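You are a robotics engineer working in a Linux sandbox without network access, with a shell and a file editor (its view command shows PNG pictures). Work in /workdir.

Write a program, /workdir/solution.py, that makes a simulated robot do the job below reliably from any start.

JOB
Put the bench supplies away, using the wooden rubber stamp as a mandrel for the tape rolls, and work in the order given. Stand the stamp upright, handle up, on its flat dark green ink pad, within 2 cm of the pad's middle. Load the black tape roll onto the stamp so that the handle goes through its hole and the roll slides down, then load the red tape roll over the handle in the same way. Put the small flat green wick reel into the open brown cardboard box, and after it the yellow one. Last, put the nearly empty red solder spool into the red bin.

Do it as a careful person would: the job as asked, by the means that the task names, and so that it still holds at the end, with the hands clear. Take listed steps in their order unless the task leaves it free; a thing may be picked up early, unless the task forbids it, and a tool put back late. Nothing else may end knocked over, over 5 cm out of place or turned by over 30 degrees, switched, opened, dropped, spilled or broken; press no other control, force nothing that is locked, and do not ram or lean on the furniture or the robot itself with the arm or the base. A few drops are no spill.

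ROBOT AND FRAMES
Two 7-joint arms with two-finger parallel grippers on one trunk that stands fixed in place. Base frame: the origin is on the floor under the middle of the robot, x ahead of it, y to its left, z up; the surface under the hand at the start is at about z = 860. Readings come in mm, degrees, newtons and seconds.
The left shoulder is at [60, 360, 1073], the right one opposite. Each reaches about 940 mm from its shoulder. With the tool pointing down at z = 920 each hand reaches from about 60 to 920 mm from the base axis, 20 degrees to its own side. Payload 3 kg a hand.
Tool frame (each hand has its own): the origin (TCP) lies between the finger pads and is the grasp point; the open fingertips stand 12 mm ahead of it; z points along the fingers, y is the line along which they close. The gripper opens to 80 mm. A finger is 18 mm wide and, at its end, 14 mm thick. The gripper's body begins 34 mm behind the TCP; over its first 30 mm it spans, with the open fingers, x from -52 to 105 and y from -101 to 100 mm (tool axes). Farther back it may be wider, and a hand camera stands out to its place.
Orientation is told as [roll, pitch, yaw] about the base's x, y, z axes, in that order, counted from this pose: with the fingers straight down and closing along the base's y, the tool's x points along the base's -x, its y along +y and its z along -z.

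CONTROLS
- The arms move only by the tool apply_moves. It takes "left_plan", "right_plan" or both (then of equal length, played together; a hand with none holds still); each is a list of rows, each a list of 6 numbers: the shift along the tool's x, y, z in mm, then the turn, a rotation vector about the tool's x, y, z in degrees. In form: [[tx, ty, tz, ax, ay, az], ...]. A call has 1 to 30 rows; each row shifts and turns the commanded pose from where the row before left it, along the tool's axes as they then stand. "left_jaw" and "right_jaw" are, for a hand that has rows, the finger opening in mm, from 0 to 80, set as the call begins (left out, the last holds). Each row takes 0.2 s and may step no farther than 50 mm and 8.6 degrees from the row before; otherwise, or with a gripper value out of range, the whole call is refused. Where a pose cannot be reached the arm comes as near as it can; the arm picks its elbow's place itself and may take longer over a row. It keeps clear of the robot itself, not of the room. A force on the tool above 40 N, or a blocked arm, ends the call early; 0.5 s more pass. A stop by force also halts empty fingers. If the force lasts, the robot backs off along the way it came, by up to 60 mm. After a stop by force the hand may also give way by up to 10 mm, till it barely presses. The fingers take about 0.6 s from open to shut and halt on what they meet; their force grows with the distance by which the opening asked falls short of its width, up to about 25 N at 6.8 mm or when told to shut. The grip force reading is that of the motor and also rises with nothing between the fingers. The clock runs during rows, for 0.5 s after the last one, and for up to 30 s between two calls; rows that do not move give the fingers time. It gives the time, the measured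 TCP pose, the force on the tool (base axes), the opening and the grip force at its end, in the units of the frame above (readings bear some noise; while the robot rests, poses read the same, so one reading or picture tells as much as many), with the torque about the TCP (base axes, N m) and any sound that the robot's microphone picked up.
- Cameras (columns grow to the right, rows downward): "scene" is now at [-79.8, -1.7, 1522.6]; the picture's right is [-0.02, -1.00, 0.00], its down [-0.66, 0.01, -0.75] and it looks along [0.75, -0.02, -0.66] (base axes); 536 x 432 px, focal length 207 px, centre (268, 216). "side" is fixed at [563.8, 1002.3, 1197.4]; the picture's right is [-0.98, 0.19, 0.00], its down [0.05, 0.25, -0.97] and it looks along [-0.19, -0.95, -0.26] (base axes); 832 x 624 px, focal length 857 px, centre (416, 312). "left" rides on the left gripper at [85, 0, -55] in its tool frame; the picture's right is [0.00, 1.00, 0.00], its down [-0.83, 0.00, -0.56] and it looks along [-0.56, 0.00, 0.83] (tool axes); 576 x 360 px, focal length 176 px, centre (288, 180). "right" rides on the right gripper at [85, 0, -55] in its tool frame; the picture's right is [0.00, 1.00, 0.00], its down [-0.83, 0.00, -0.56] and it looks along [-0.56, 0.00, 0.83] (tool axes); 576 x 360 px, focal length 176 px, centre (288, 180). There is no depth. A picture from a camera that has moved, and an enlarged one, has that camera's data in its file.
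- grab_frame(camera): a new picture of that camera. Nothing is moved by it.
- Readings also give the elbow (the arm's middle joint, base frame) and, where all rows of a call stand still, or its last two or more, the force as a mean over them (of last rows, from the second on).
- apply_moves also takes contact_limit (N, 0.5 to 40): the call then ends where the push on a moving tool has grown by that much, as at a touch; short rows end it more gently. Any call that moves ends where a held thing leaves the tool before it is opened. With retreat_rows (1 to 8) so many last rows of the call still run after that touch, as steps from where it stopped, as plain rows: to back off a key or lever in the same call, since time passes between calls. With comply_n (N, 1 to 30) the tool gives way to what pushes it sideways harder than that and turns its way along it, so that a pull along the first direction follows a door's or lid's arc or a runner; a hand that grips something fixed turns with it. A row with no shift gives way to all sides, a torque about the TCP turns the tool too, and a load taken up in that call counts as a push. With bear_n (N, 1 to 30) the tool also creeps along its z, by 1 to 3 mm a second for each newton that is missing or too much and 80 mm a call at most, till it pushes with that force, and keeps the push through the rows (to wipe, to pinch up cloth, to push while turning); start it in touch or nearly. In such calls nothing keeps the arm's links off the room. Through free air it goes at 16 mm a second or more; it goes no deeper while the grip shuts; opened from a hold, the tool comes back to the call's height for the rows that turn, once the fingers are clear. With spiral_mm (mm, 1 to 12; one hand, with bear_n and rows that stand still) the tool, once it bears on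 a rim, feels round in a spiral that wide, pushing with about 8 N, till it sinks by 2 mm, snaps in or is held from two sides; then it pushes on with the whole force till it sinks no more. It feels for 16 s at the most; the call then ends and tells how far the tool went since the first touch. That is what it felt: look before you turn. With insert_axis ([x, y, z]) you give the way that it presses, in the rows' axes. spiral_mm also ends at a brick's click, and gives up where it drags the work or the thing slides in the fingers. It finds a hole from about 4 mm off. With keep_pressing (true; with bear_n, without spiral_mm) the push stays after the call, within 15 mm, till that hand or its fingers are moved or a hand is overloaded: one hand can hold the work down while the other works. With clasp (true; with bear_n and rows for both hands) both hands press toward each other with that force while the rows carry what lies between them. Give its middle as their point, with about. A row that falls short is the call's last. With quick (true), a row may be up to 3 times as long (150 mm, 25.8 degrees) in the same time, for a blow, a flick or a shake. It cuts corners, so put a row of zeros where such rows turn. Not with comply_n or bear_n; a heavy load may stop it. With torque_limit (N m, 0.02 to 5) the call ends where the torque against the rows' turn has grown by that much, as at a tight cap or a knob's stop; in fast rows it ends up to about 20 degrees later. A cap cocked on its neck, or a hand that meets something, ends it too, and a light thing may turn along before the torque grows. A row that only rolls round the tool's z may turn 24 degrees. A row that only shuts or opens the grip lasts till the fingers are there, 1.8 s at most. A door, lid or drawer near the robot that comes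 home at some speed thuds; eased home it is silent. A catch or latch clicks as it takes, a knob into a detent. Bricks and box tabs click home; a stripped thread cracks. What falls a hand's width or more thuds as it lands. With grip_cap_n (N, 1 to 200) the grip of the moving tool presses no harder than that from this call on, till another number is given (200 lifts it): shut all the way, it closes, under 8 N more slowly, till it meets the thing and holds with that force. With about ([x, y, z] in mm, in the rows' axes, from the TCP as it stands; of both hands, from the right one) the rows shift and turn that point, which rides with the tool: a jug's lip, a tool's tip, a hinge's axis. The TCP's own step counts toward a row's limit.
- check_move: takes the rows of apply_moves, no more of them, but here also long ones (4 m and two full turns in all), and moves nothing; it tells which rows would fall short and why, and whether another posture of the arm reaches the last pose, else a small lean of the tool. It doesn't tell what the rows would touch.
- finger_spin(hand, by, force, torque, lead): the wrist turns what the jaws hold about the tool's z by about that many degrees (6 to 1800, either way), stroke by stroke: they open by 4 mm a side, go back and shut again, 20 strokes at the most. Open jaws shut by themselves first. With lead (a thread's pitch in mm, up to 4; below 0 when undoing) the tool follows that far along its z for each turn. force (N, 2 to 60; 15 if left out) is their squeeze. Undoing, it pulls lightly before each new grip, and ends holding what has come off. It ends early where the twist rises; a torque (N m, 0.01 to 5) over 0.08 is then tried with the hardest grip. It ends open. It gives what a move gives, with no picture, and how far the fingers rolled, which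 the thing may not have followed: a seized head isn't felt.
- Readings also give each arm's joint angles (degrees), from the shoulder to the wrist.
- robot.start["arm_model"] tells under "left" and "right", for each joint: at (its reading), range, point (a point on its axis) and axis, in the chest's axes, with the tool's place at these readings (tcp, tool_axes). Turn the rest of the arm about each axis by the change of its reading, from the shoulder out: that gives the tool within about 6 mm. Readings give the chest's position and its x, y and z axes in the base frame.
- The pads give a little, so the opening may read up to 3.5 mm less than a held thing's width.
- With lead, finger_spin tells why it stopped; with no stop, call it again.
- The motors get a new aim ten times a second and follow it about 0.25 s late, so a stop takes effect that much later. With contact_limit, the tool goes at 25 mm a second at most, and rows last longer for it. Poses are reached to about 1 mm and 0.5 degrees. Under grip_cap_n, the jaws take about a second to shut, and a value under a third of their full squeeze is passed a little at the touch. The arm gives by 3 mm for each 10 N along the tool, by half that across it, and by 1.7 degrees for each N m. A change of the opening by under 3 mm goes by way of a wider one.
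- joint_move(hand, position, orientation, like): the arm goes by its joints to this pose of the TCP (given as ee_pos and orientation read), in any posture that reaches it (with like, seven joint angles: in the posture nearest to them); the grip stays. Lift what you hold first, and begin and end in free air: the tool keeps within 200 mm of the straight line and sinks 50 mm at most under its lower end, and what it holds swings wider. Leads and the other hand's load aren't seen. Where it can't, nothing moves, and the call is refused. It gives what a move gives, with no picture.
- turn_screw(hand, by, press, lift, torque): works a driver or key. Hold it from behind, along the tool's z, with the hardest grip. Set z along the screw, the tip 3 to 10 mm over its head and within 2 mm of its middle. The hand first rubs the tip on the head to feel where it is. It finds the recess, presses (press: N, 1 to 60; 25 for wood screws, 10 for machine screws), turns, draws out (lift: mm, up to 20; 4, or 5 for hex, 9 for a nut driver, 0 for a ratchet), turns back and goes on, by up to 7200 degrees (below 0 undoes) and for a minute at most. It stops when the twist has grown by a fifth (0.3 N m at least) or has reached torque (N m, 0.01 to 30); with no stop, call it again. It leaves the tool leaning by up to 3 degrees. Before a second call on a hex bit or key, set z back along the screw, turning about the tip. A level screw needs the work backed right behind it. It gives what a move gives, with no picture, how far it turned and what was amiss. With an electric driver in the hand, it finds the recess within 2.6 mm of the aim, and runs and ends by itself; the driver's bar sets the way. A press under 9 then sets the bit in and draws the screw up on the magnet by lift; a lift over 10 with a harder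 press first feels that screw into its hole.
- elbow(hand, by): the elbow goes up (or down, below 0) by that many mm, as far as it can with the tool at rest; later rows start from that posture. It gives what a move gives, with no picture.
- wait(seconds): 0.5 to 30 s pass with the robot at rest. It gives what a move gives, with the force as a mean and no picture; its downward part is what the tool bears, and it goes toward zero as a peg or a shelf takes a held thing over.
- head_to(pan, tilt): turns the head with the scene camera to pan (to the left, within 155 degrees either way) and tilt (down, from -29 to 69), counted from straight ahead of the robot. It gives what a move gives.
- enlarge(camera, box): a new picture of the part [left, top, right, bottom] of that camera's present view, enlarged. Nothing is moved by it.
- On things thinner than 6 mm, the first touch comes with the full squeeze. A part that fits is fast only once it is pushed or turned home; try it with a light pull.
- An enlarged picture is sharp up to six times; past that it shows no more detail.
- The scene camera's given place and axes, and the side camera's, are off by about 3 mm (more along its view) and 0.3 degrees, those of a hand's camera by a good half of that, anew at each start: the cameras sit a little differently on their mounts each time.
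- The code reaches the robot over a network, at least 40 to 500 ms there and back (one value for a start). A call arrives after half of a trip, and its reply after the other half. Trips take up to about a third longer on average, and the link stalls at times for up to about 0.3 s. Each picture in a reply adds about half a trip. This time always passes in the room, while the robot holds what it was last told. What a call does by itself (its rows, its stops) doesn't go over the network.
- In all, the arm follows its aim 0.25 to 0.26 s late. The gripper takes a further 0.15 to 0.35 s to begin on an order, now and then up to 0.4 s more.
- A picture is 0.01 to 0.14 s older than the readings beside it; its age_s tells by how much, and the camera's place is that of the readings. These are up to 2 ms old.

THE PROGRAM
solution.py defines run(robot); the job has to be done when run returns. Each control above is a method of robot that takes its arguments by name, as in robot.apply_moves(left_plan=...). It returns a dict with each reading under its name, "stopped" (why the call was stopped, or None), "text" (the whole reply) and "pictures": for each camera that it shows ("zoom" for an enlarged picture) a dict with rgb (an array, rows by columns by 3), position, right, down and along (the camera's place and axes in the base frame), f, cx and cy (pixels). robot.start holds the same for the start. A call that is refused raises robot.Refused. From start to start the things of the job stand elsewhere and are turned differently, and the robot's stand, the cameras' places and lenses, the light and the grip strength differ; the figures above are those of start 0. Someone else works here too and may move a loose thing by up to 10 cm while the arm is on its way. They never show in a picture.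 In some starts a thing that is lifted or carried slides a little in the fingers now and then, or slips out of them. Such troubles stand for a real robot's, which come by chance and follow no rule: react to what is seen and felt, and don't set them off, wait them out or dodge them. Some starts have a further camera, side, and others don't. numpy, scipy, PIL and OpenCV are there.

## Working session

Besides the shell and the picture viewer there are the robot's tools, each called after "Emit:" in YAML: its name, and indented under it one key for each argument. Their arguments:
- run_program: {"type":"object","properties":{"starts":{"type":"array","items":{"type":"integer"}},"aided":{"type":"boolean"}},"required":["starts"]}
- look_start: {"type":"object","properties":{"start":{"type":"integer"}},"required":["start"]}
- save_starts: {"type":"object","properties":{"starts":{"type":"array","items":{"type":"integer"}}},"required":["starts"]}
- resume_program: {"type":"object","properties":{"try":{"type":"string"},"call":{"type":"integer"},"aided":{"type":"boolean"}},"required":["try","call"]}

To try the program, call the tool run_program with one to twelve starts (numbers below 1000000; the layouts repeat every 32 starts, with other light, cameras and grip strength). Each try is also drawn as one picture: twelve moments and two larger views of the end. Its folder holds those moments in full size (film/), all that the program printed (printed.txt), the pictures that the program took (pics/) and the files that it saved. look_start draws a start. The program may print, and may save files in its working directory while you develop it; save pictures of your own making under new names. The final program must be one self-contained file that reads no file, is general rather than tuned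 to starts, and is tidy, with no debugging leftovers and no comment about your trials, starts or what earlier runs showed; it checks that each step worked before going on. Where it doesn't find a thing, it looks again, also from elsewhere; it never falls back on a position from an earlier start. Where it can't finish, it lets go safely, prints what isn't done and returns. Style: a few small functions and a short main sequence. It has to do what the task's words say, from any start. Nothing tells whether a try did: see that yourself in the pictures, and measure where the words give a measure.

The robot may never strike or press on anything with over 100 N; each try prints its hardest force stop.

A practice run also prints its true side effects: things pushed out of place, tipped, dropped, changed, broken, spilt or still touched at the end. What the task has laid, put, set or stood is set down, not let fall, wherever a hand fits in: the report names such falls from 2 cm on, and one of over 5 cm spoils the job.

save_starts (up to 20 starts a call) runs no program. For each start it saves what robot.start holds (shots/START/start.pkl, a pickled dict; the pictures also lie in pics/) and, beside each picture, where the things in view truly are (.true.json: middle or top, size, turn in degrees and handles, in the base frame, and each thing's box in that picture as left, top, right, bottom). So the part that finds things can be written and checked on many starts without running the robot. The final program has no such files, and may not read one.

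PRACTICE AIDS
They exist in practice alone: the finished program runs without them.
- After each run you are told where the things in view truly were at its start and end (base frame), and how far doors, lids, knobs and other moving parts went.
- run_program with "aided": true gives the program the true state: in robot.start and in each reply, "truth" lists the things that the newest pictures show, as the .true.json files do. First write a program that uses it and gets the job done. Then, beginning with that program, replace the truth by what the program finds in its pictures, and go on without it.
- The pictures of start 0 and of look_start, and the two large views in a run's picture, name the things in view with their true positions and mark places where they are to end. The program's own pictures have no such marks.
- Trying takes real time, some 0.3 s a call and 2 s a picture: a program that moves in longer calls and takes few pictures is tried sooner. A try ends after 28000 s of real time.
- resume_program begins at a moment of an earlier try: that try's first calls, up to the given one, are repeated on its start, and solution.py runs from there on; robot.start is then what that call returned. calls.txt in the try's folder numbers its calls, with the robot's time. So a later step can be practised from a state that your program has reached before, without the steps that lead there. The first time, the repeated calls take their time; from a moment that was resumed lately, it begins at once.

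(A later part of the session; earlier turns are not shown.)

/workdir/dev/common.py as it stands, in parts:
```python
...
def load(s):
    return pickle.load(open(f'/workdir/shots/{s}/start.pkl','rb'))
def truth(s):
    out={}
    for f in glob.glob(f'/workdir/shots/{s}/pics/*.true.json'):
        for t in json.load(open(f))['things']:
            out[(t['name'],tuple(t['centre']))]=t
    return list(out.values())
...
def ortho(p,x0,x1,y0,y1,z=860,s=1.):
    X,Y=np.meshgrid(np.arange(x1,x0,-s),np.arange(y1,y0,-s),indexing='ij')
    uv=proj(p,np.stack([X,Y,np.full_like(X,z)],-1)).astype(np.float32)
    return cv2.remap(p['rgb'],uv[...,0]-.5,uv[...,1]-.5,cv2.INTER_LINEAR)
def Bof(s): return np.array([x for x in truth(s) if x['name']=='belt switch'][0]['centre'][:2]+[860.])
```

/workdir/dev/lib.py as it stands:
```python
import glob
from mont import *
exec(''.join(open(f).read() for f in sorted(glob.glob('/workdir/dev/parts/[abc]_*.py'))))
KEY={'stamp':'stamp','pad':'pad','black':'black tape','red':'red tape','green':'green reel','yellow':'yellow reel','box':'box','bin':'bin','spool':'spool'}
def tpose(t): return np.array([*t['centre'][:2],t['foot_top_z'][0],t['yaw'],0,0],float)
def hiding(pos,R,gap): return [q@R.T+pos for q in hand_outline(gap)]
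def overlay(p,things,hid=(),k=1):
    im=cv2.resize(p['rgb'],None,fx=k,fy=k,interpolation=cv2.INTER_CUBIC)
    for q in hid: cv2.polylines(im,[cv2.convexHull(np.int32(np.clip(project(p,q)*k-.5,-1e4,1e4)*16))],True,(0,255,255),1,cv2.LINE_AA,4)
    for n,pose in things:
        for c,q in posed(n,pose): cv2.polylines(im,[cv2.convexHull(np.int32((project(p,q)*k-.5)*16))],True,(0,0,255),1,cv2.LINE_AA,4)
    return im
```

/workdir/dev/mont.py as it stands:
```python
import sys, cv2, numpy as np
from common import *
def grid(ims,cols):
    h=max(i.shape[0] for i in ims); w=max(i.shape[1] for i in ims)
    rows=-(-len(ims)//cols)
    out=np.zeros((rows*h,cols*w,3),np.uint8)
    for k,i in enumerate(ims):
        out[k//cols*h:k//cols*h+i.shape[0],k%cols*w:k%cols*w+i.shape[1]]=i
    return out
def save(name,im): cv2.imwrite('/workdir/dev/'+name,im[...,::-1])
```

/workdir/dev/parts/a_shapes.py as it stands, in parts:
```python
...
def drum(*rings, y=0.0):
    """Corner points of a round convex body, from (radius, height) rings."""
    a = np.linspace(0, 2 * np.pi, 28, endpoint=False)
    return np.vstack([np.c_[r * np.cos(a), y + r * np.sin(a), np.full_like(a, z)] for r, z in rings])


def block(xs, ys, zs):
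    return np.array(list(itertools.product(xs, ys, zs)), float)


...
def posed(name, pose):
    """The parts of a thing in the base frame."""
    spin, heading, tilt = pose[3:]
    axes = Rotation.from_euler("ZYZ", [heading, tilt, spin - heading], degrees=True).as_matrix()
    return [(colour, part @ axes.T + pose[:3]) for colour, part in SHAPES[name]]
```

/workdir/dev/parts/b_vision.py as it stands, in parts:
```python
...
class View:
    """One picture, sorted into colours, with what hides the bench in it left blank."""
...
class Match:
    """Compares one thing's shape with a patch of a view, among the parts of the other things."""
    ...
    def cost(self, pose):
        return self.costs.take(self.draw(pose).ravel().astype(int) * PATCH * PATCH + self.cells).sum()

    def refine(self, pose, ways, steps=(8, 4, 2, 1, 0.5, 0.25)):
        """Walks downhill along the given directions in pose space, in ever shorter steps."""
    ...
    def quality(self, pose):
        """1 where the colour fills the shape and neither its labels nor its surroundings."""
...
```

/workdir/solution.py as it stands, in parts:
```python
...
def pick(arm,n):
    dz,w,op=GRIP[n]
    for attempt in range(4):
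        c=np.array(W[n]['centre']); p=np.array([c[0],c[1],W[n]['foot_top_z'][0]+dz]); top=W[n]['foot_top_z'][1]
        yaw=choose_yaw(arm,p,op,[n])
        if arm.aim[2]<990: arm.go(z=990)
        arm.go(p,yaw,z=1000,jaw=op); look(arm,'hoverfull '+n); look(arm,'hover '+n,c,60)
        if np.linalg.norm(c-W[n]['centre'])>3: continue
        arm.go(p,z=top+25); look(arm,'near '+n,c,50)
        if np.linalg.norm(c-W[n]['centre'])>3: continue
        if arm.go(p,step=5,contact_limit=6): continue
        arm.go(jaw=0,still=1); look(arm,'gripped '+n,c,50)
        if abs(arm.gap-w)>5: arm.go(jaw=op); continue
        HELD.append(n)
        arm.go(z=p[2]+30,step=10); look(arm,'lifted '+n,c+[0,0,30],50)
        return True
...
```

View /workdir/dev/m1.png

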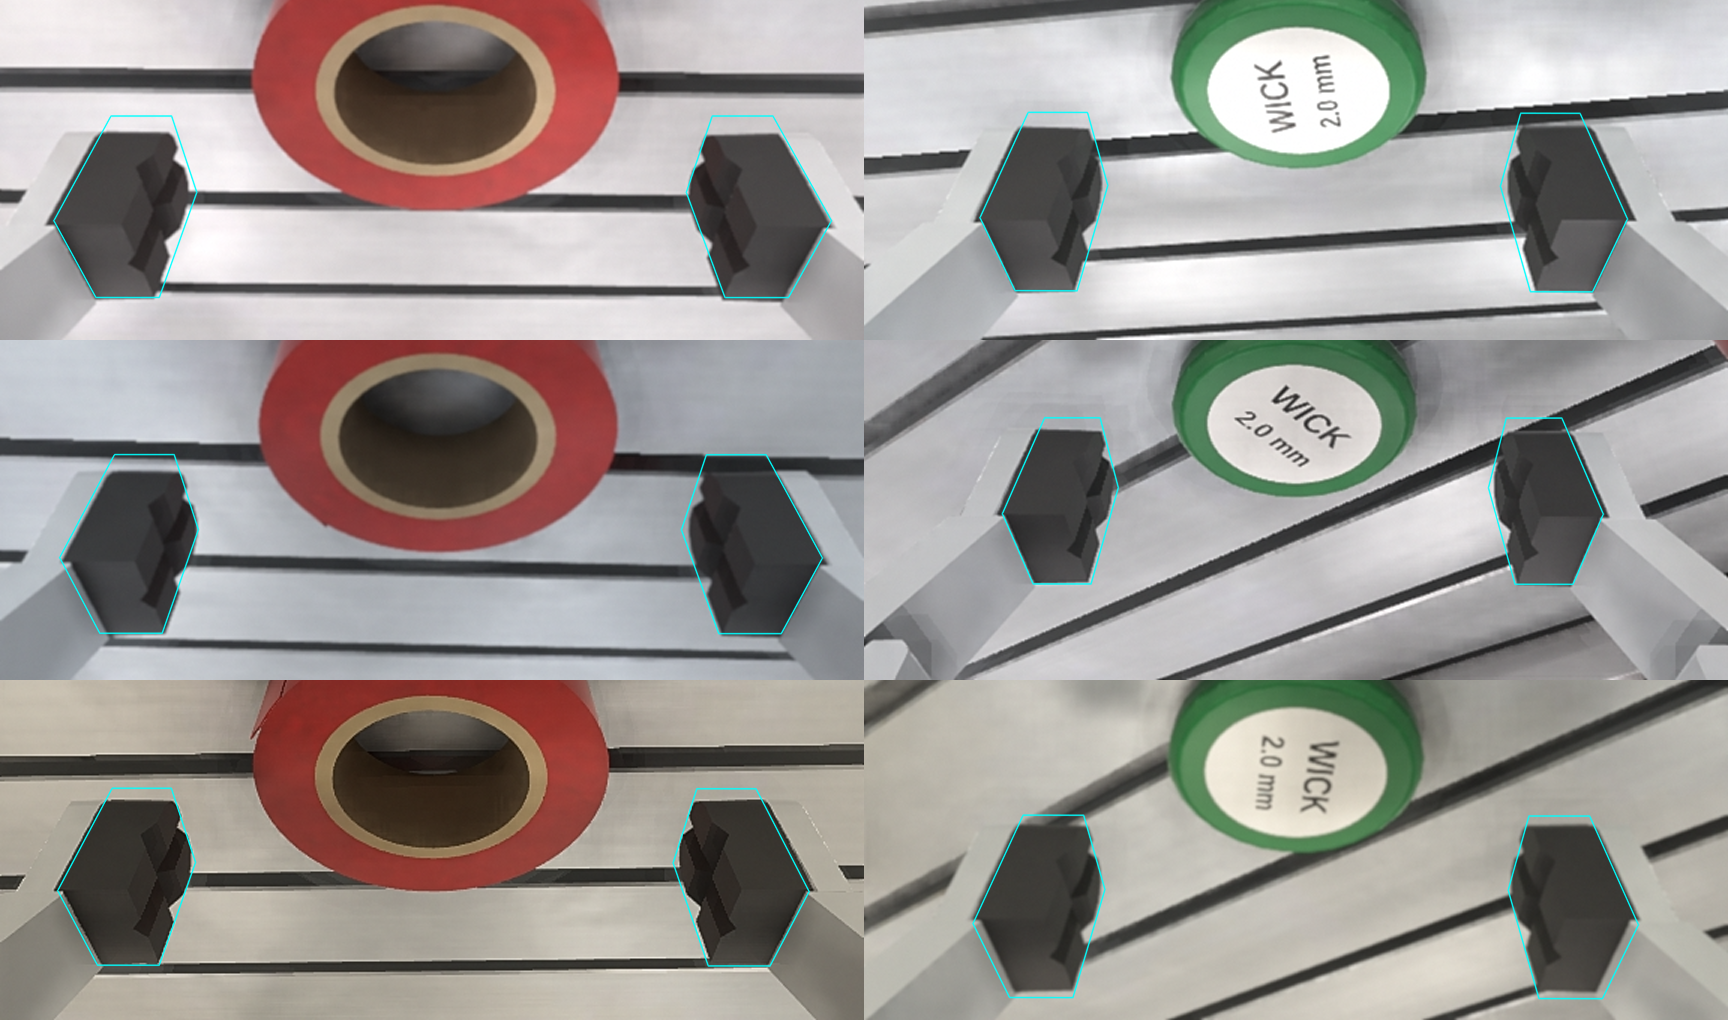

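```bash
cd /workdir/dev; cat > t_cal.py <<'E'
from lib import *
np.set_printoptions(linewidth=200,suppress=True)
E=pickle.load(open('E.pkl','rb')); res={}
for d in sorted(glob.glob('../runs/00[45]_start*')):
    L=pickle.load(open(d+'/log.pkl','rb'))
    for e in L:
        k=e['tag'].split()[0]
        if k not in('near','park','hoverfull') or e['gap']<78 or e['tag']=='near black': continue
        g=e['gap']/2
        SHAPES['fingers']=[('black',np.vstack([block((-9,9),(s*(g+.5),s*(g+9)),(5.5,)),block((-6,6),(s*g,s*(g+9.3)),(-12,))])) for s in(1,-1)]
        v=View(e['pic'],[])
        yaw=np.degrees(np.arctan2(-e['R'][1,0],-e['R'][0,0]))
        pose=np.r_[e['pos'],yaw,0,0]
        ray=pose[:3]-v.camera['position']; ray/=np.linalg.norm(ray)
        a=e['R'][:,1]; b=np.cross(ray,a)
        m=Match(v,'fingers',pose,[],10); pose=m.refine(pose,[np.r_[w,0,0,0] for w in(a,b,1.5*ray)],(2,1,.5,.25,.12))
        err=e['R'].T@(pose[:3]-e['pos'])-E[d,e['hand']]
        res.setdefault(k,[]).append([*err,m.quality(pose)])
for k,v in res.items():
    v=np.array(v); print(k,len(v),v.mean(0).round(2),v.std(0).round(2),np.abs(v-v.mean(0)).max(0).round(2),v[:,3].min())
E
python t_cal.py
cat > t_dims.py <<'E'
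from lib import *
from scipy.optimize import minimize
np.set_printoptions(linewidth=200,suppress=True)
E=pickle.load(open('E.pkl','rb'))
M={}
for d in sorted(glob.glob('../runs/00[45]_start*')):
    L=pickle.load(open(d+'/log.pkl','rb'))
    for e in L:
        k,*n=e['tag'].split()
        if k not in('hover','near','dest','lifted') or e['tag']=='dest red': continue
        n=n[0]
        if k.startswith('dest'): n={'stamp':'pad','black':'stamp','red':'stamp','green':'box','yellow':'box','spool':'bin'}[n]
        W={KEY[a]:tpose(t) for a,t in e['world'].items()}; n=KEY[n]
        if n not in('spool','pad','stamp') or (n,k)==('stamp','lifted'): continue
        p=dict(e['pic']); p['position']=p['position']-e['R']@E[d,e['hand']]
        v=View(p,hiding(e['pos'],e['R'],e['gap'])); others=[q for m in W if m!=n for q in posed(m,W[m])]
        pose,q=fit(v,n,W[n],others); M.setdefault(n,[]).append((Match(v,n,pose,others,8),pose))
mk={'spool':(lambda a:[("red", drum((a[0], 0), (a[0], a[1]))), ("shiny", drum((18, 2), (18, 40))),("red", drum((a[0], 42-a[1]), (a[0], 42))), ("grey", drum((a[2], 42.1))), ("red", drum((a[3], 42.2)))],[30,2,22,6]),
'pad':(lambda a:[("green", block((-a[0], a[0]), (-a[1], a[1]), (8, 10.5)))],[28,19]),
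'stamp':(lambda a:[("wood", block((-a[0], a[0]), (-a[1], a[1]), (a[2], a[3]))), ("wood", drum((a[4], 13), (a[4], 35))),("wood", drum((a[4], a[5]), (a[6], a[7]), (a[8], 60)))],[20,9,2,12.5,5.4,35,13,47.5,11])}
for n,(f,a) in mk.items():
    a=np.array(a,float)
    def c(a):
        SHAPES[n]=f(a); return sum(m.cost(p) for m,p in M[n])
    best=c(a)
    for st in(1,.5,.25,.1):
        for it in range(4):
            for i in range(len(a)):
                for s in(st,-st):
                    b=a.copy(); b[i]+=s; v=c(b)
                    if v<best: a,best=b,v; break
    print(n,a.round(2))
E
python t_dims.py
```

```text
park 34 [ 0.72  0.08 -0.02  0.82] [0.56 0.31 0.57 0.03] [1.39 0.68 1.37 0.07] 0.7467580437660217
hoverfull 34 [0.07 0.3  0.2  0.83] [0.58 0.37 0.45 0.03] [1.2  0.79 1.08 0.07] 0.7547162771224976
near 16 [ 0.64  0.17 -0.14  0.78] [0.66 0.3  0.83 0.04] [1.24 0.75 1.78 0.09] 0.6862298846244812
spool [31.25  1.9  22.15  5.9 ]
pad [27.6 18.6]
stamp [19.9   8.7   3.2  11.9   5.05 33.   12.4  46.8  10.65]
```

```bash
cd /workdir/dev; python - <<'E'
from mont import *
np.set_printoptions(linewidth=200,suppress=True)
st=load(0); m=st['arm_model']['left']
for k,v in m.items(): print(k,v)
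print([k for k in st])
for s in range(22):
    st=load(s); print(s,st['chest position'],st['left_ee_pos'],st['left_orientation'],st['left_finger_gap'],st['right_ee_pos'],st['right_orientation'],st['right_finger_gap'])
E
sed -n 1,200p ../runs/006_start9/solution.py | head -80
```

```text
at [9.23, -10.46, 6.18, 123.77, 1.22, 66.64, 14.82]
range [[-164.0, 164.0], [-99.0, 99.0], [-164.0, 164.0], [6.0, 174.0], [-164.0, 164.0], [-33.0, 179.0], [-209.0, 119.0]]
point [[60.0, 360.0, 0.0], [60.0, 360.0, 0.0], [3.4, 369.2, 310.8], [81.6, 347.5, 325.6], [453.5, 247.2, 249.1], [453.5, 247.2, 249.1], [538.6, 224.7, 142.1]]
axis [[0.0, 0.0, -1.0], [0.1605, 0.987, 0.0], [0.1792, -0.0291, -0.9834], [0.2641, 0.9643, 0.0195], [-0.8874, 0.235, 0.3965], [0.2559, 0.9667, -0.0001], [0.0001, 0.0, 1.0]]
slides [False, False, False, False, False, False, False]
tcp [538.6, 224.7, 42.1]
tool_axes [[-1.0, 0.0001, 0.0001], [0.0001, 1.0, 0.0], [-0.0001, 0.0, -1.0]]
['stopped', 'text', 'clock', 'left_ee_pos', 'left_orientation', 'left_wrist_force', 'left_ft_torque', 'left_finger_gap', 'left_gripper_force', 'left_joint angles', 'left_elbow', 'right_ee_pos', 'right_orientation', 'right_wrist_force', 'right_ft_torque', 'right_finger_gap', 'right_gripper_force', 'right_joint angles', 'right_elbow', 'chest position', 'chest axes', 'head pan, tilt', 'pictures', 'arm_model']
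0 [0.0, -0.1, 1073.1] [538.6, 224.5, 1115.0] [0.0, 0.0, 0.0] 80.0 [476.3, -191.9, 1171.9] [0.0, 0.0, 0.0] 79.8
1 [0.1, -0.0, 1072.9] [536.6, 131.8, 1133.5] [0.0, 0.0, 0.0] 80.1 [489.8, -200.7, 1175.2] [0.0, 0.0, 0.0] 80.0
2 [0.0, -0.1, 1072.9] [573.4, 192.1, 1112.2] [0.0, 0.0, 0.0] 80.1 [484.4, -194.5, 1216.9] [0.0, 0.0, 0.0] 80.2
3 [0.0, 0.1, 1072.9] [550.8, 232.8, 1134.8] [0.0, 0.0, 0.0] 80.1 [497.1, -201.1, 1215.1] [0.0, 0.0, 0.0] 80.2
4 [-0.1, 0.0, 1072.9] [563.7, 220.7, 1210.5] [0.0, 0.0, 0.0] 80.1 [493.8, -148.1, 1120.0] [0.0, 0.0, 0.0] 80.0
5 [0.2, -0.2, 1073.0] [621.6, 279.4, 1217.2] [0.0, 0.0, 0.0] 79.9 [562.3, -240.8, 1216.1] [0.0, 0.0, 0.0] 79.9
6 [-0.0, 0.0, 1073.0] [628.5, 266.4, 1163.5] [0.0, 0.0, 0.0] 80.1 [588.2, -244.1, 1113.8] [0.0, 0.0, 0.0] 79.8
7 [0.1, 0.2, 1073.3] [609.0, 216.1, 1214.4] [0.0, 0.0, 0.0] 80.0 [556.6, -322.5, 1171.8] [0.0, 0.0, 0.0] 80.1
8 [-0.0, 0.1, 1073.2] [428.7, 284.5, 1206.5] [0.0, 0.0, 0.0] 80.0 [611.3, -110.5, 1120.0] [0.0, 0.0, 0.0] 79.9
9 [-0.0, -0.0, 1072.9] [584.5, 316.9, 1130.0] [-0.1, 0.0, -0.1] 80.0 [571.4, -220.8, 1163.5] [0.0, 0.0, 0.0] 80.0
10 [0.0, 0.1, 1073.0] [464.4, 236.6, 1163.0] [0.0, 0.0, 0.0] 80.4 [504.1, -213.3, 1131.8] [0.0, 0.0, 0.0] 80.0
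11 [-0.0, -0.1, 1073.1] [569.1, 151.2, 1148.2] [0.0, 0.0, 0.0] 79.9 [631.1, -286.2, 1184.1] [0.0, 0.0, 0.0] 80.0
12 [-0.1, -0.1, 1072.9] [504.1, 151.0, 1166.3] [0.0, 0.0, 0.0] 80.0 [509.0, -257.1, 1168.6] [0.0, 0.0, 0.0] 80.2
13 [-0.1, -0.1, 1072.9] [552.2, 125.3, 1112.3] [0.0, 0.0, 0.0] 80.2 [523.6, -220.0, 1115.1] [0.0, 0.0, 0.0] 80.0
14 [0.0, -0.2, 1073.1] [559.4, 146.9, 1194.1] [0.0, 0.0, 0.0] 80.0 [443.4, -281.9, 1211.7] [0.0, 0.0, 0.0] 80.1
15 [0.0, 0.0, 1073.0] [583.9, 231.0, 1136.2] [0.0, 0.0, 0.0] 80.1 [474.2, -225.1, 1169.2] [0.0, 0.0, 0.0] 80.1
16 [-0.0, 0.0, 1073.0] [588.0, 188.2, 1175.7] [0.0, 0.0, 0.0] 79.9 [566.0, -308.7, 1173.9] [0.0, 0.0, 0.0] 79.9
17 [0.0, 0.0, 1073.1] [476.3, 195.7, 1204.8] [0.0, 0.0, 0.0] 79.7 [572.8, -198.7, 1142.7] [0.0, 0.0, 0.0] 80.0
18 [0.1, -0.1, 1073.0] [519.5, 292.4, 1212.0] [0.0, 0.0, 0.0] 79.8 [647.2, -109.5, 1127.9] [0.0, 0.0, 0.0] 80.2
19 [-0.1, 0.0, 1072.9] [560.8, 238.1, 1124.6] [0.0, 0.0, 0.0] 80.1 [506.1, -252.6, 1181.6] [0.0, 0.0, 0.0] 79.9
20 [-0.1, 0.3, 1073.0] [597.2, 166.3, 1201.0] [0.0, 0.0, 0.0] 80.1 [560.4, -394.6, 1139.1] [0.0, 0.0, 0.0] 79.9
21 [-0.2, -0.0, 1072.9] [602.1, 174.4, 1136.9] [0.0, 0.0, 0.0] 80.0 [603.5, -346.8, 1130.0] [0.0, 0.0, 0.0] 80.3
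import numpy as np, time, pickle
from scipy.spatial.transform import Rotation as Rot
BENCH=860.
R0=np.diag([-1.,1,-1])
def rot(yaw,pitch=0): return Rot.from_euler('ZY',[yaw,pitch],degrees=True).as_matrix()@R0
LOG=[]
class Arm:
    def __init__(s,robot,name):
        s.robot,s.name=robot,name; s.read(robot.start); s.sync()
    def read(s,r):
        n=s.name; s.r=r
        s.pos=np.array(r[n+'_ee_pos']); s.R=Rot.from_euler('xyz',r[n+'_orientation'],degrees=True).as_matrix()@R0
        s.gap=r[n+'_finger_gap']
    def sync(s):
        s.aim,s.aimR=s.pos.copy(),s.R.copy()
        y=s.r[s.name+'_orientation'][2]; o=getattr(s,'yaw',y); s.yaw=o+(y-o+180)%360-180
    def rows(s,p,yaw,step):
        n=int(max(1,np.ceil(np.linalg.norm(p-s.aim)/step),np.ceil(abs(yaw-s.yaw)/7.5)))
        a,R=s.aim,s.aimR; out=[]
        for k in range(1,n+1):
            b=s.aim+(p-s.aim)*k/n; Q=rot(s.yaw+(yaw-s.yaw)*k/n)
            out.append([*(R.T@(b-a)),*Rot.from_matrix(R.T@Q).as_rotvec(degrees=True)]); a,R=b,Q
        return np.array(out).tolist()
    def go(s,p=None,yaw=None,z=None,step=40,jaw=None,still=0,**k):
        p=np.array(s.aim if p is None else p,float)
        if z is not None: p=np.array([p[0],p[1],z])
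        yaw=s.yaw if yaw is None else yaw
        rows=s.rows(p,yaw,step)+[[0.]*6]*still
        if jaw is not None: k[s.name+'_jaw']=jaw
        for i in range(0,len(rows),30):
            r=s.robot.apply_moves(**{s.name+'_plan':rows[i:i+30]},**k); s.read(r)
            if r['stopped']: break
        print(f"{r['clock']:6.1f} {s.name} go",p.round(1),round(yaw),'err',(s.pos-p).round(1),r[s.name+'_orientation'],'gap',s.gap,'F',r[s.name+'_wrist_force'],r[s.name+'_gripper_force'],(r['stopped'] or '')[:90],[ (k,v) for k,v in r.items() if not k.startswith(('left','right','chest','head','clock','text','stopped','truth','pictures'))] or '')
        if r['stopped'] and "row's line" in r['stopped']:
            d=(p-s.aim)/np.linalg.norm(p-s.aim); s.aim=s.aim+d*(d@(s.pos-s.aim))
        elif r['stopped']: s.sync()
        else: s.aim,s.aimR,s.yaw=p,rot(yaw),yaw
        return r['stopped']
NAMES={'stamp':'rubber stamp','pad':'ink pad','black':'insulating tape','red':'insulating tape','green':'desoldering wick reel','yellow':'desoldering wick reel','box':'shipping box','bin':'reject bin','spool':'nearly empty solder spool'}
def proj(p,P):
    d=np.asarray(P,float)-p['position']; z=d@p['along']
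    return np.stack([p['cx']+p['f']*(d@p['right'])/z,p['cy']+p['f']*(d@p['down'])/z],-1)
W={}
def update(truth):
    for n,full in NAMES.items():
        c=[t for t in truth if t['name']==full]
        if not c: continue
        if n in('black','red','green','yellow'):
            o={'black':'red','red':'black','green':'yellow','yellow':'green'}[n]
            d=lambda t,m: np.linalg.norm(np.array(t['centre'])-W[m]['centre'])
            if len(c)==2: c=[c[0]] if d(c[0],n)+d(c[1],o)<d(c[1],n)+d(c[0],o) else [c[1]]
            elif d(c[0],n)>d(c[0],o): continue
        t=c[0]
        if n in W and n not in HELD and np.linalg.norm(np.array(t['centre'])-W[n]['centre'])>2.5: print('   MOVED',n,W[n]['centre'],W[n]['yaw'],'->',t['centre'],t['yaw'],t['tilt'])
        W[n]=t
HELD=[]
def look(arm,tag,P=None,half=60):
    if P is None: r=arm.robot.grab_frame(camera=arm.name); p=r['pictures'][arm.name]
    else:
        c=dict(position=arm.pos+arm.R@[85,0,-55],right=arm.R[:,1],down=arm.R@[-.827,0,-.562],along=arm.R@[-.562,0,.827],f=176,cx=288,cy=180)
        u,v=proj(c,P); h=176*half/((P-c['position'])@c['along'])
        r=arm.robot.enlarge(camera=arm.name,box=[int(max(0,u-h)),int(max(0,v-h)),int(min(576,u+h)),int(min(360,v+h))]); p=r['pictures']['zoom']
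    for n in HELD: W[n]=dict(W[n],centre=list(arm.pos))
    update(r['truth'])
    for n in HELD: print('   held',n,(arm.R.T@(np.array(W[n]['centre'])-arm.pos)).round(1),'tilt',W[n]['tilt'],'yaw',W[n]['yaw']-round(arm.yaw))
    LOG.append(dict(tag=tag,pic=p,world={k:dict(v) for k,v in W.items()},hand=arm.name,pos=arm.pos,R=arm.R,gap=arm.gap,held=list(HELD)))
def boxpts(x0,x1,y0,y1,z):
    return [(x,y,z) for x in np.linspace(x0,x1,int((x1-x0)/8)+2) for y in np.linspace(y0,y1,int((y1-y0)/8)+2)]
def hand_pts(g):
    p=boxpts(-20,20,-101,101,-34)+boxpts(-52,-30,-15,15,-42)+boxpts(72,107,-13,13,-46)
    for z,t in((12,0),(12,5),(12,10),(12,14),(4,14),(-4,14),(-10,18.5),(-16,23),(-21,26.5)):
        for s in(1,-1): p+=[(x,s*(g/2+t),z) for x in(-10,0,10)]
    return np.array(p)
def clearance(P,skip):
    best=99
    obs=[(t['centre'][:2],t['yaw'],t['size'],t['foot_top_z'][1],n) for n,t in W.items() if n not in skip]
    for c,s,top in(((0,-145),(110,360),912),((0,-135),(30,320),937),((0,-285),(44,44),950),((100,600),(120,1060),930),((40,572),(120,130),955)):
        obs.append((B+c,0,s,top,'fix'))
    for c,yaw,size,top,n in obs:
        q=(P[:,:2]-c)@Rot.from_euler('z',yaw,degrees=True).as_matrix()[:2,:2]
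```

```bash
cd /workdir/dev; python - <<'E'
from mont import *
ims=[]
for s in (0,2,8,18):
    p=load(s)['pictures']['right']; B=Bof(s)
    for z in (860,885):
        im=ortho(p,B[0]-120,B[0]+80,B[1]-480,B[1]-250,z,.5)
        for x in range(-100,80,20): cv2.line(im,(0,(80-x)*2),(12,(80-x)*2),(255,0,255)); cv2.putText(im,str(x),(14,(80-x)*2),0,.4,(255,0,255))
        for y in range(-460,-250,40): cv2.line(im,((-250-y)*2,385),((-250-y)*2,400),(255,0,255)); cv2.putText(im,str(y),((-250-y)*2,385),0,.4,(255,0,255))
        ims.append(im)
save('m1.png',grid(ims,4))
E
```

```text
(no output)
```

View /workdir/dev/m1.png

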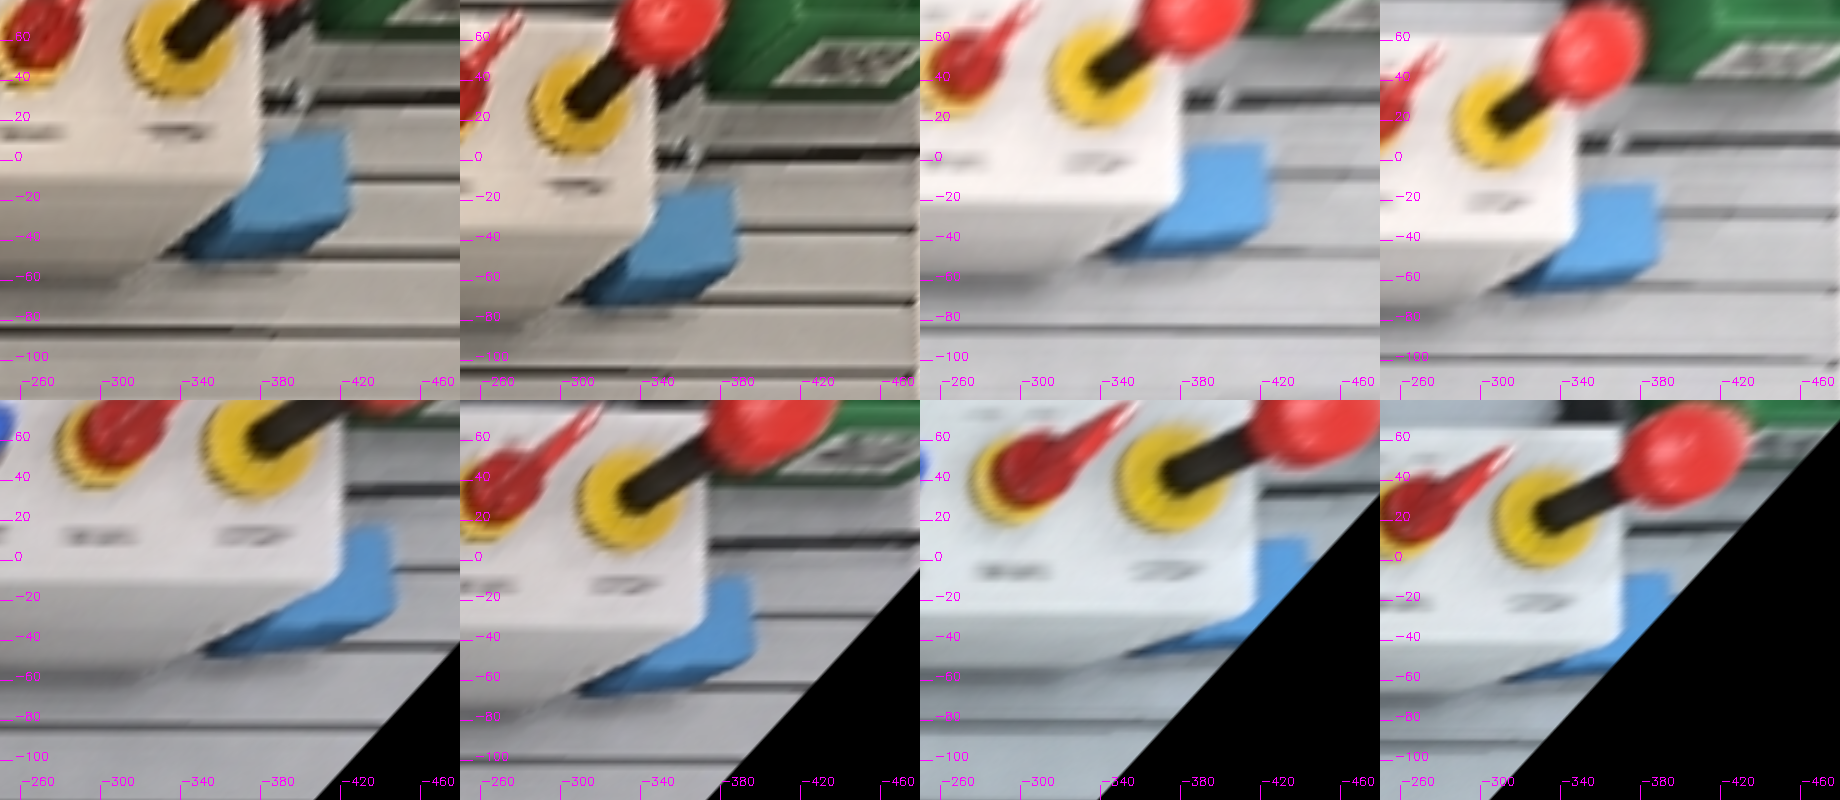

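```bash
cd /workdir/dev; cat > parts/a_shapes.py <<'E'
"""Put the bench supplies away: stamp on its pad, tapes on the stamp, reels in the box, spool in the bin.

Things are found by fitting their shapes to the colours in the hand cameras' pictures.
Lengths are in mm and angles in degrees, in the base frame. A hand's pose is
[x, y, z, roll, pitch, yaw]. A thing's pose is [x, y, z, spin, heading, tilt]: the middle of its
foot, its turn about its own axis, and the direction and the angle in which that axis leans.
"""
import itertools
from collections import namedtuple

import cv2
import numpy as np
from scipy.spatial import ConvexHull
from scipy.spatial.transform import Rotation

BENCH = 860.0
HOVER = 1000.0

# What goes where, how high its foot then is over the foot of that, and how far off the middle it may be.
Step = namedtuple("Step", "thing target rise slack")
STEPS = [Step("stamp", "pad", 10.5, 8), Step("black tape", "stamp", 12.5, 6), Step("red tape", "stamp", 31.5, 10),
         Step("green reel", "box", 4, 20), Step("yellow reel", "box", 13, 20), Step("spool", "bin", 4, 20)]

# Height of the grasp point over the thing's foot, width there, opening of the fingers, cap on their force.
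Grip = namedtuple("Grip", "height width opening force")
GRIPS = {"stamp": Grip(29, 11, 50, 15), "spool": Grip(42, 61, 80, 200),
         "black tape": Grip(17, 61, 80, 200), "red tape": Grip(17, 61, 80, 200),
         "green reel": Grip(14, 45, 64, 200), "yellow reel": Grip(14, 45, 64, 200)}


# ---------------------------------------------------------------- shapes

def drum(*rings, y=0.0):
    """Corner points of a round convex body, from (radius, height) rings."""
    a = np.linspace(0, 2 * np.pi, 28, endpoint=False)
    return np.vstack([np.c_[r * np.cos(a), y + r * np.sin(a), np.full_like(a, z)] for r, z in rings])


def block(xs, ys, zs):
    return np.array(list(itertools.product(xs, ys, zs)), float)


def tape(colour):
    return [(colour, drum((31, 0), (31, 19))), ("core", drum((20.3, 19.1)))]


def reel(colour):
    return [(colour, drum((21.5, 0), (23, 2), (23, 7), (21.5, 9))), ("grey", drum((16, 9.1)))]


def tray(colour, x, y, z):
    walls = [block((s * x, s * (x - 3)), (-y, y), (0, z)) for s in (1, -1)]
    walls += [block((-x, x), (s * y, s * (y - 3)), (0, z)) for s in (1, -1)]
    return [(colour, part) for part in [block((-x, x), (-y, y), (0, 3))] + walls]


def finger_pad(side):
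    return "black", np.vstack([block((-9, 9), (side * 40.5, side * 49), (5.5,)),
                               block((-6, 6), (side * 40, side * 49.3), (-12,))])


# Each shape is a list of convex parts with their colours, the first in the colour that is looked for.
SHAPES = {
    "fingers": [finger_pad(1), finger_pad(-1)],
    "panel": [("red", drum((20, 80), (20, 86), (12, 90))), ("red", drum((13, 54), (13, 62), (5, 76), y=65))],
    "bin": tray("red", 55, 40, 35),
    "box": tray("wood", 60, 42.5, 40),
    "spool": [("red", drum((31, 0), (31, 2))), ("shiny", drum((18, 2), (18, 40))), ("red", drum((31, 40), (31, 42))),
              ("grey", drum((22, 42.1))), ("red", drum((6, 42.2)))],
    "red tape": tape("red"),
    "black tape": tape("black"),
    "pad": [("green", block((-27.6, 27.6), (-18.6, 18.6), (8, 10.5)))],
    "green reel": reel("green"),
    "yellow reel": reel("yellow"),
    "stamp": [("wood", block((-20, 20), (-8.8, 8.8), (3, 12))), ("wood", drum((5.1, 12), (5.1, 33))),
              ("wood", drum((5.1, 33), (12.5, 47), (10.7, 60)))],
}
THINGS = [name for name in SHAPES if name != "fingers"]
OBLONG = ("bin", "box", "pad", "stamp")

# The fixed equipment and the free bench before it, counted from under the panel's emergency stop.
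EQUIPMENT = [block((-55, 55), (-110, 320), (0, 52)),      # control panel
             block((-16, 16), (45, 305), (0, 78)),        # its switches
             block((-22, 22), (-22, 22), (0, 91)),        # emergency stop
             block((25, 160), (355, 1400), (0, 95)),      # conveyor
             block((-35, 25), (775, 910), (0, 90)),       # air cylinders and hoses
             block((-90, -40), (1215, 1265), (0, 900))]   # post
FREE_BENCH = np.array([[-345, -20], [-110, 1200]])


def posed(name, pose):
    """The parts of a shape in the base frame."""
    spin, heading, tilt = pose[3:]
    axes = Rotation.from_euler("ZYZ", [heading, tilt, spin - heading], degrees=True).as_matrix()
    return [(colour, part @ axes.T + pose[:3]) for colour, part in SHAPES[name]]


def top(name, pose):
    return max(part[:, 2].max() for _, part in posed(name, pose))


def apart(a, b):
    return float(np.hypot(*(a[:2] - b[:2])))


def at_height(pose, z):
    return np.r_[pose[:2], z, pose[3:]]


def beside(points, part):
    """How far points lie outside a part, seen from above (below 0: over it)."""
    edges = ConvexHull(part[:, :2]).equations
    return (points[..., :2] @ edges[:, :2].T + edges[:, 2]).max(-1)


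def clearance(points, parts):
    """For each set of points, the least room to the parts when it comes straight down."""
    room = np.full(points.shape[:-2], 50.0)
    for part in parts:
        if beside(points[..., 0, :], part).min() < 250:
            room = np.minimum(room, np.maximum(beside(points, part), points[..., 2] - part[:, 2].max()).min(-1))
    return room
E
cat > parts/b_vision.py <<'E'


# ---------------------------------------------------------------- seeing

BACK, OWN, MARK, UNKNOWN = range(4)
PATCH = 200


def ramp(value, low, high):
    return np.clip((value - low) / (high - low), 0, 1)


def colour_maps(rgb):
    """How far each pixel has each colour (0 to 1), with the bench's grey taken as white."""
    rgb = np.float32(rgb)
    grey = rgb[(rgb.min(2) > 0.7 * rgb.max(2)) & (rgb.max(2) > 70) & (rgb.max(2) < 250)]
    white = np.percentile(grey, 60, axis=0) if len(grey) > 500 else np.full(3, 180)
    hue, sat, value = cv2.split(cv2.cvtColor(rgb / np.float32(white), cv2.COLOR_RGB2HSV))

    def tint(middle, width, full):
        off = np.abs((hue - middle + 180) % 360 - 180)
        return ramp(off, width + 3, width - 3) * ramp(sat, 0.3 * full, 0.7 * full)

    return {"red": tint(-2, 17, 0.6), "wood": tint(27, 11, 0.5), "yellow": tint(53, 13, 0.6),
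            "green": tint(135, 40, 0.3) * ramp(value, 0.1, 0.2),
            "black": ramp(value, 0.6, 0.45) * ramp(sat, 0.2, 0.1)}


def fill(canvas, pixels, label):
    corners = np.int32(np.clip(pixels - 0.5, -3e4, 3e4) * 16)
    cv2.fillConvexPoly(canvas, cv2.convexHull(corners), label, shift=4)


def sample(image, pixels):
    return cv2.remap(image, np.float32(pixels - 0.5), None, cv2.INTER_LINEAR)


class View:
    """One picture, sorted into colours, with its camera."""

    def __init__(self, picture):
        self.eye = np.array(picture["position"], float)
        self.axes = np.array([picture["right"], picture["down"], picture["along"]], float)
        self.focal, self.centre = picture["f"], np.array([picture["cx"], picture["cy"]])
        self.colours = colour_maps(picture["rgb"])
        self.open = np.ones(picture["rgb"].shape[:2], np.uint8)

    def project(self, points):
        local = (points - self.eye) @ self.axes.T
        return self.centre + self.focal * local[..., :2] / np.maximum(local[..., 2:], 1)

    def ways(self, point):
        """Pose changes that move a point across, down and deeper into the picture."""
        ray = (point - self.eye) / np.linalg.norm(point - self.eye)
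        return [np.r_[way, 0, 0, 0] for way in (self.axes[0], np.cross(ray, self.axes[0]), 2 * ray)]


class Match:
    """Compares one shape with a patch of a view, among the parts of the other things."""

    def __init__(self, view, name, pose, others, margin):
        self.view, self.name, self.colour = view, name, SHAPES[name][0][0]
        points = np.vstack([part for _, part in posed(name, pose)])
        pixels = view.project(points)
        per_mm = view.focal / max((points.mean(0) - view.eye) @ view.axes[2], 30)
        size = np.ptp(pixels, axis=0).max() + 2 * margin * per_mm
        self.corner, self.scale = (pixels.min(0) + pixels.max(0) - size) / 2, PATCH / size
        self.halo = 2 * int(6 * per_mm * self.scale) + 3
        grid = self.corner + (np.dstack(np.mgrid[:PATCH, :PATCH][::-1]) + 0.5) / self.scale
        self.seen, self.open = sample(view.colours[self.colour], grid), sample(view.open, grid) > 0
        self.costs = np.stack([self.seen, 1 - self.seen, self.seen, np.full_like(self.seen, 0.3)]) * self.open
        self.cells = np.arange(PATCH * PATCH)
        self.backdrop = []
        for colour, part in others:
            alike = colour == self.colour or (colour, self.colour) == ("core", "wood")
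            height, corners, label = self.layer(part, UNKNOWN if alike else BACK)
            if (corners.max(0) > 0).all() and (corners.min(0) < PATCH).all():
                self.backdrop.append((height, corners, label))

    def layer(self, part, label):
        return part[:, 2].max(), (self.view.project(part) - self.corner) * self.scale, label

    def draw(self, pose, alone=False):
        """What each pixel of the patch should show; higher parts cover lower ones."""
        labels = {self.colour: OWN, "shiny": UNKNOWN}
        layers = [self.layer(part, labels.get(colour, MARK)) for colour, part in posed(self.name, pose)]
        canvas = np.zeros((PATCH, PATCH), np.uint8)
        for _, corners, label in sorted(layers + ([] if alone else self.backdrop), key=lambda layer: layer[0]):
            fill(canvas, corners, label)
        return canvas

    def cost(self, pose):
        return self.costs.take(self.draw(pose).ravel().astype(int) * PATCH * PATCH + self.cells).sum()

    def refine(self, pose, ways, steps):
        """Walks downhill along the given pose changes, in ever shorter steps."""
        least = self.cost(pose)
        for step in steps:
            for _ in range(10):
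                before = least
                for way in ways:
                    for trial in (pose + step * way, pose - step * way):
                        cost = self.cost(trial)
                        if cost < least:
                            pose, least = trial, cost
                            break
                if least == before:
                    break
        return pose

    def quality(self, pose):
        """Near 1 where the colour fills the shape, but neither its labels nor its surroundings."""
        labels, whole = self.draw(pose), self.draw(pose, alone=True)
        own, marks = (labels == OWN) & self.open, (labels == MARK) & self.open
        if own.sum() < max(0.25 * (whole == OWN).sum(), 50):
            return 0.0
        halo = (cv2.dilate(whole, np.ones((self.halo, self.halo))) > 0) & (labels == BACK) & self.open
        stray = np.array([self.seen[region].mean() for region in (marks, halo) if region.sum() > 20])
        if self.colour == "black":
            stray = np.maximum(stray - 0.15, 0)  # the bench's slots and shadows are dark too
        return float(self.seen[own].mean() * np.prod(1 - stray))


GOOD = 0.58


def fit(view, name, pose, others, spins=(0,)):
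    """The best pose near the given one and at its height, with its quality."""
    ways = np.diag([1.0, 1, 0, 2, 0, 0])[[0, 1, 3] if name in OBLONG else [0, 1]]
    match = Match(view, name, pose, others, margin=25)
    pose = min((match.refine(pose + [0, 0, 0, spin, 0, 0], ways, (8, 4)) for spin in spins), key=match.cost)
    match = Match(view, name, pose, others, margin=12)
    pose = match.refine(pose, ways, (2, 1, 0.5, 0.25))
    return pose, match.quality(pose)


def search(view, name, area, others):
    """The best pose anywhere in an area [[x0, x1], [y0, y1]] of the bench, with its quality."""
    colour, part = SHAPES[name][0]
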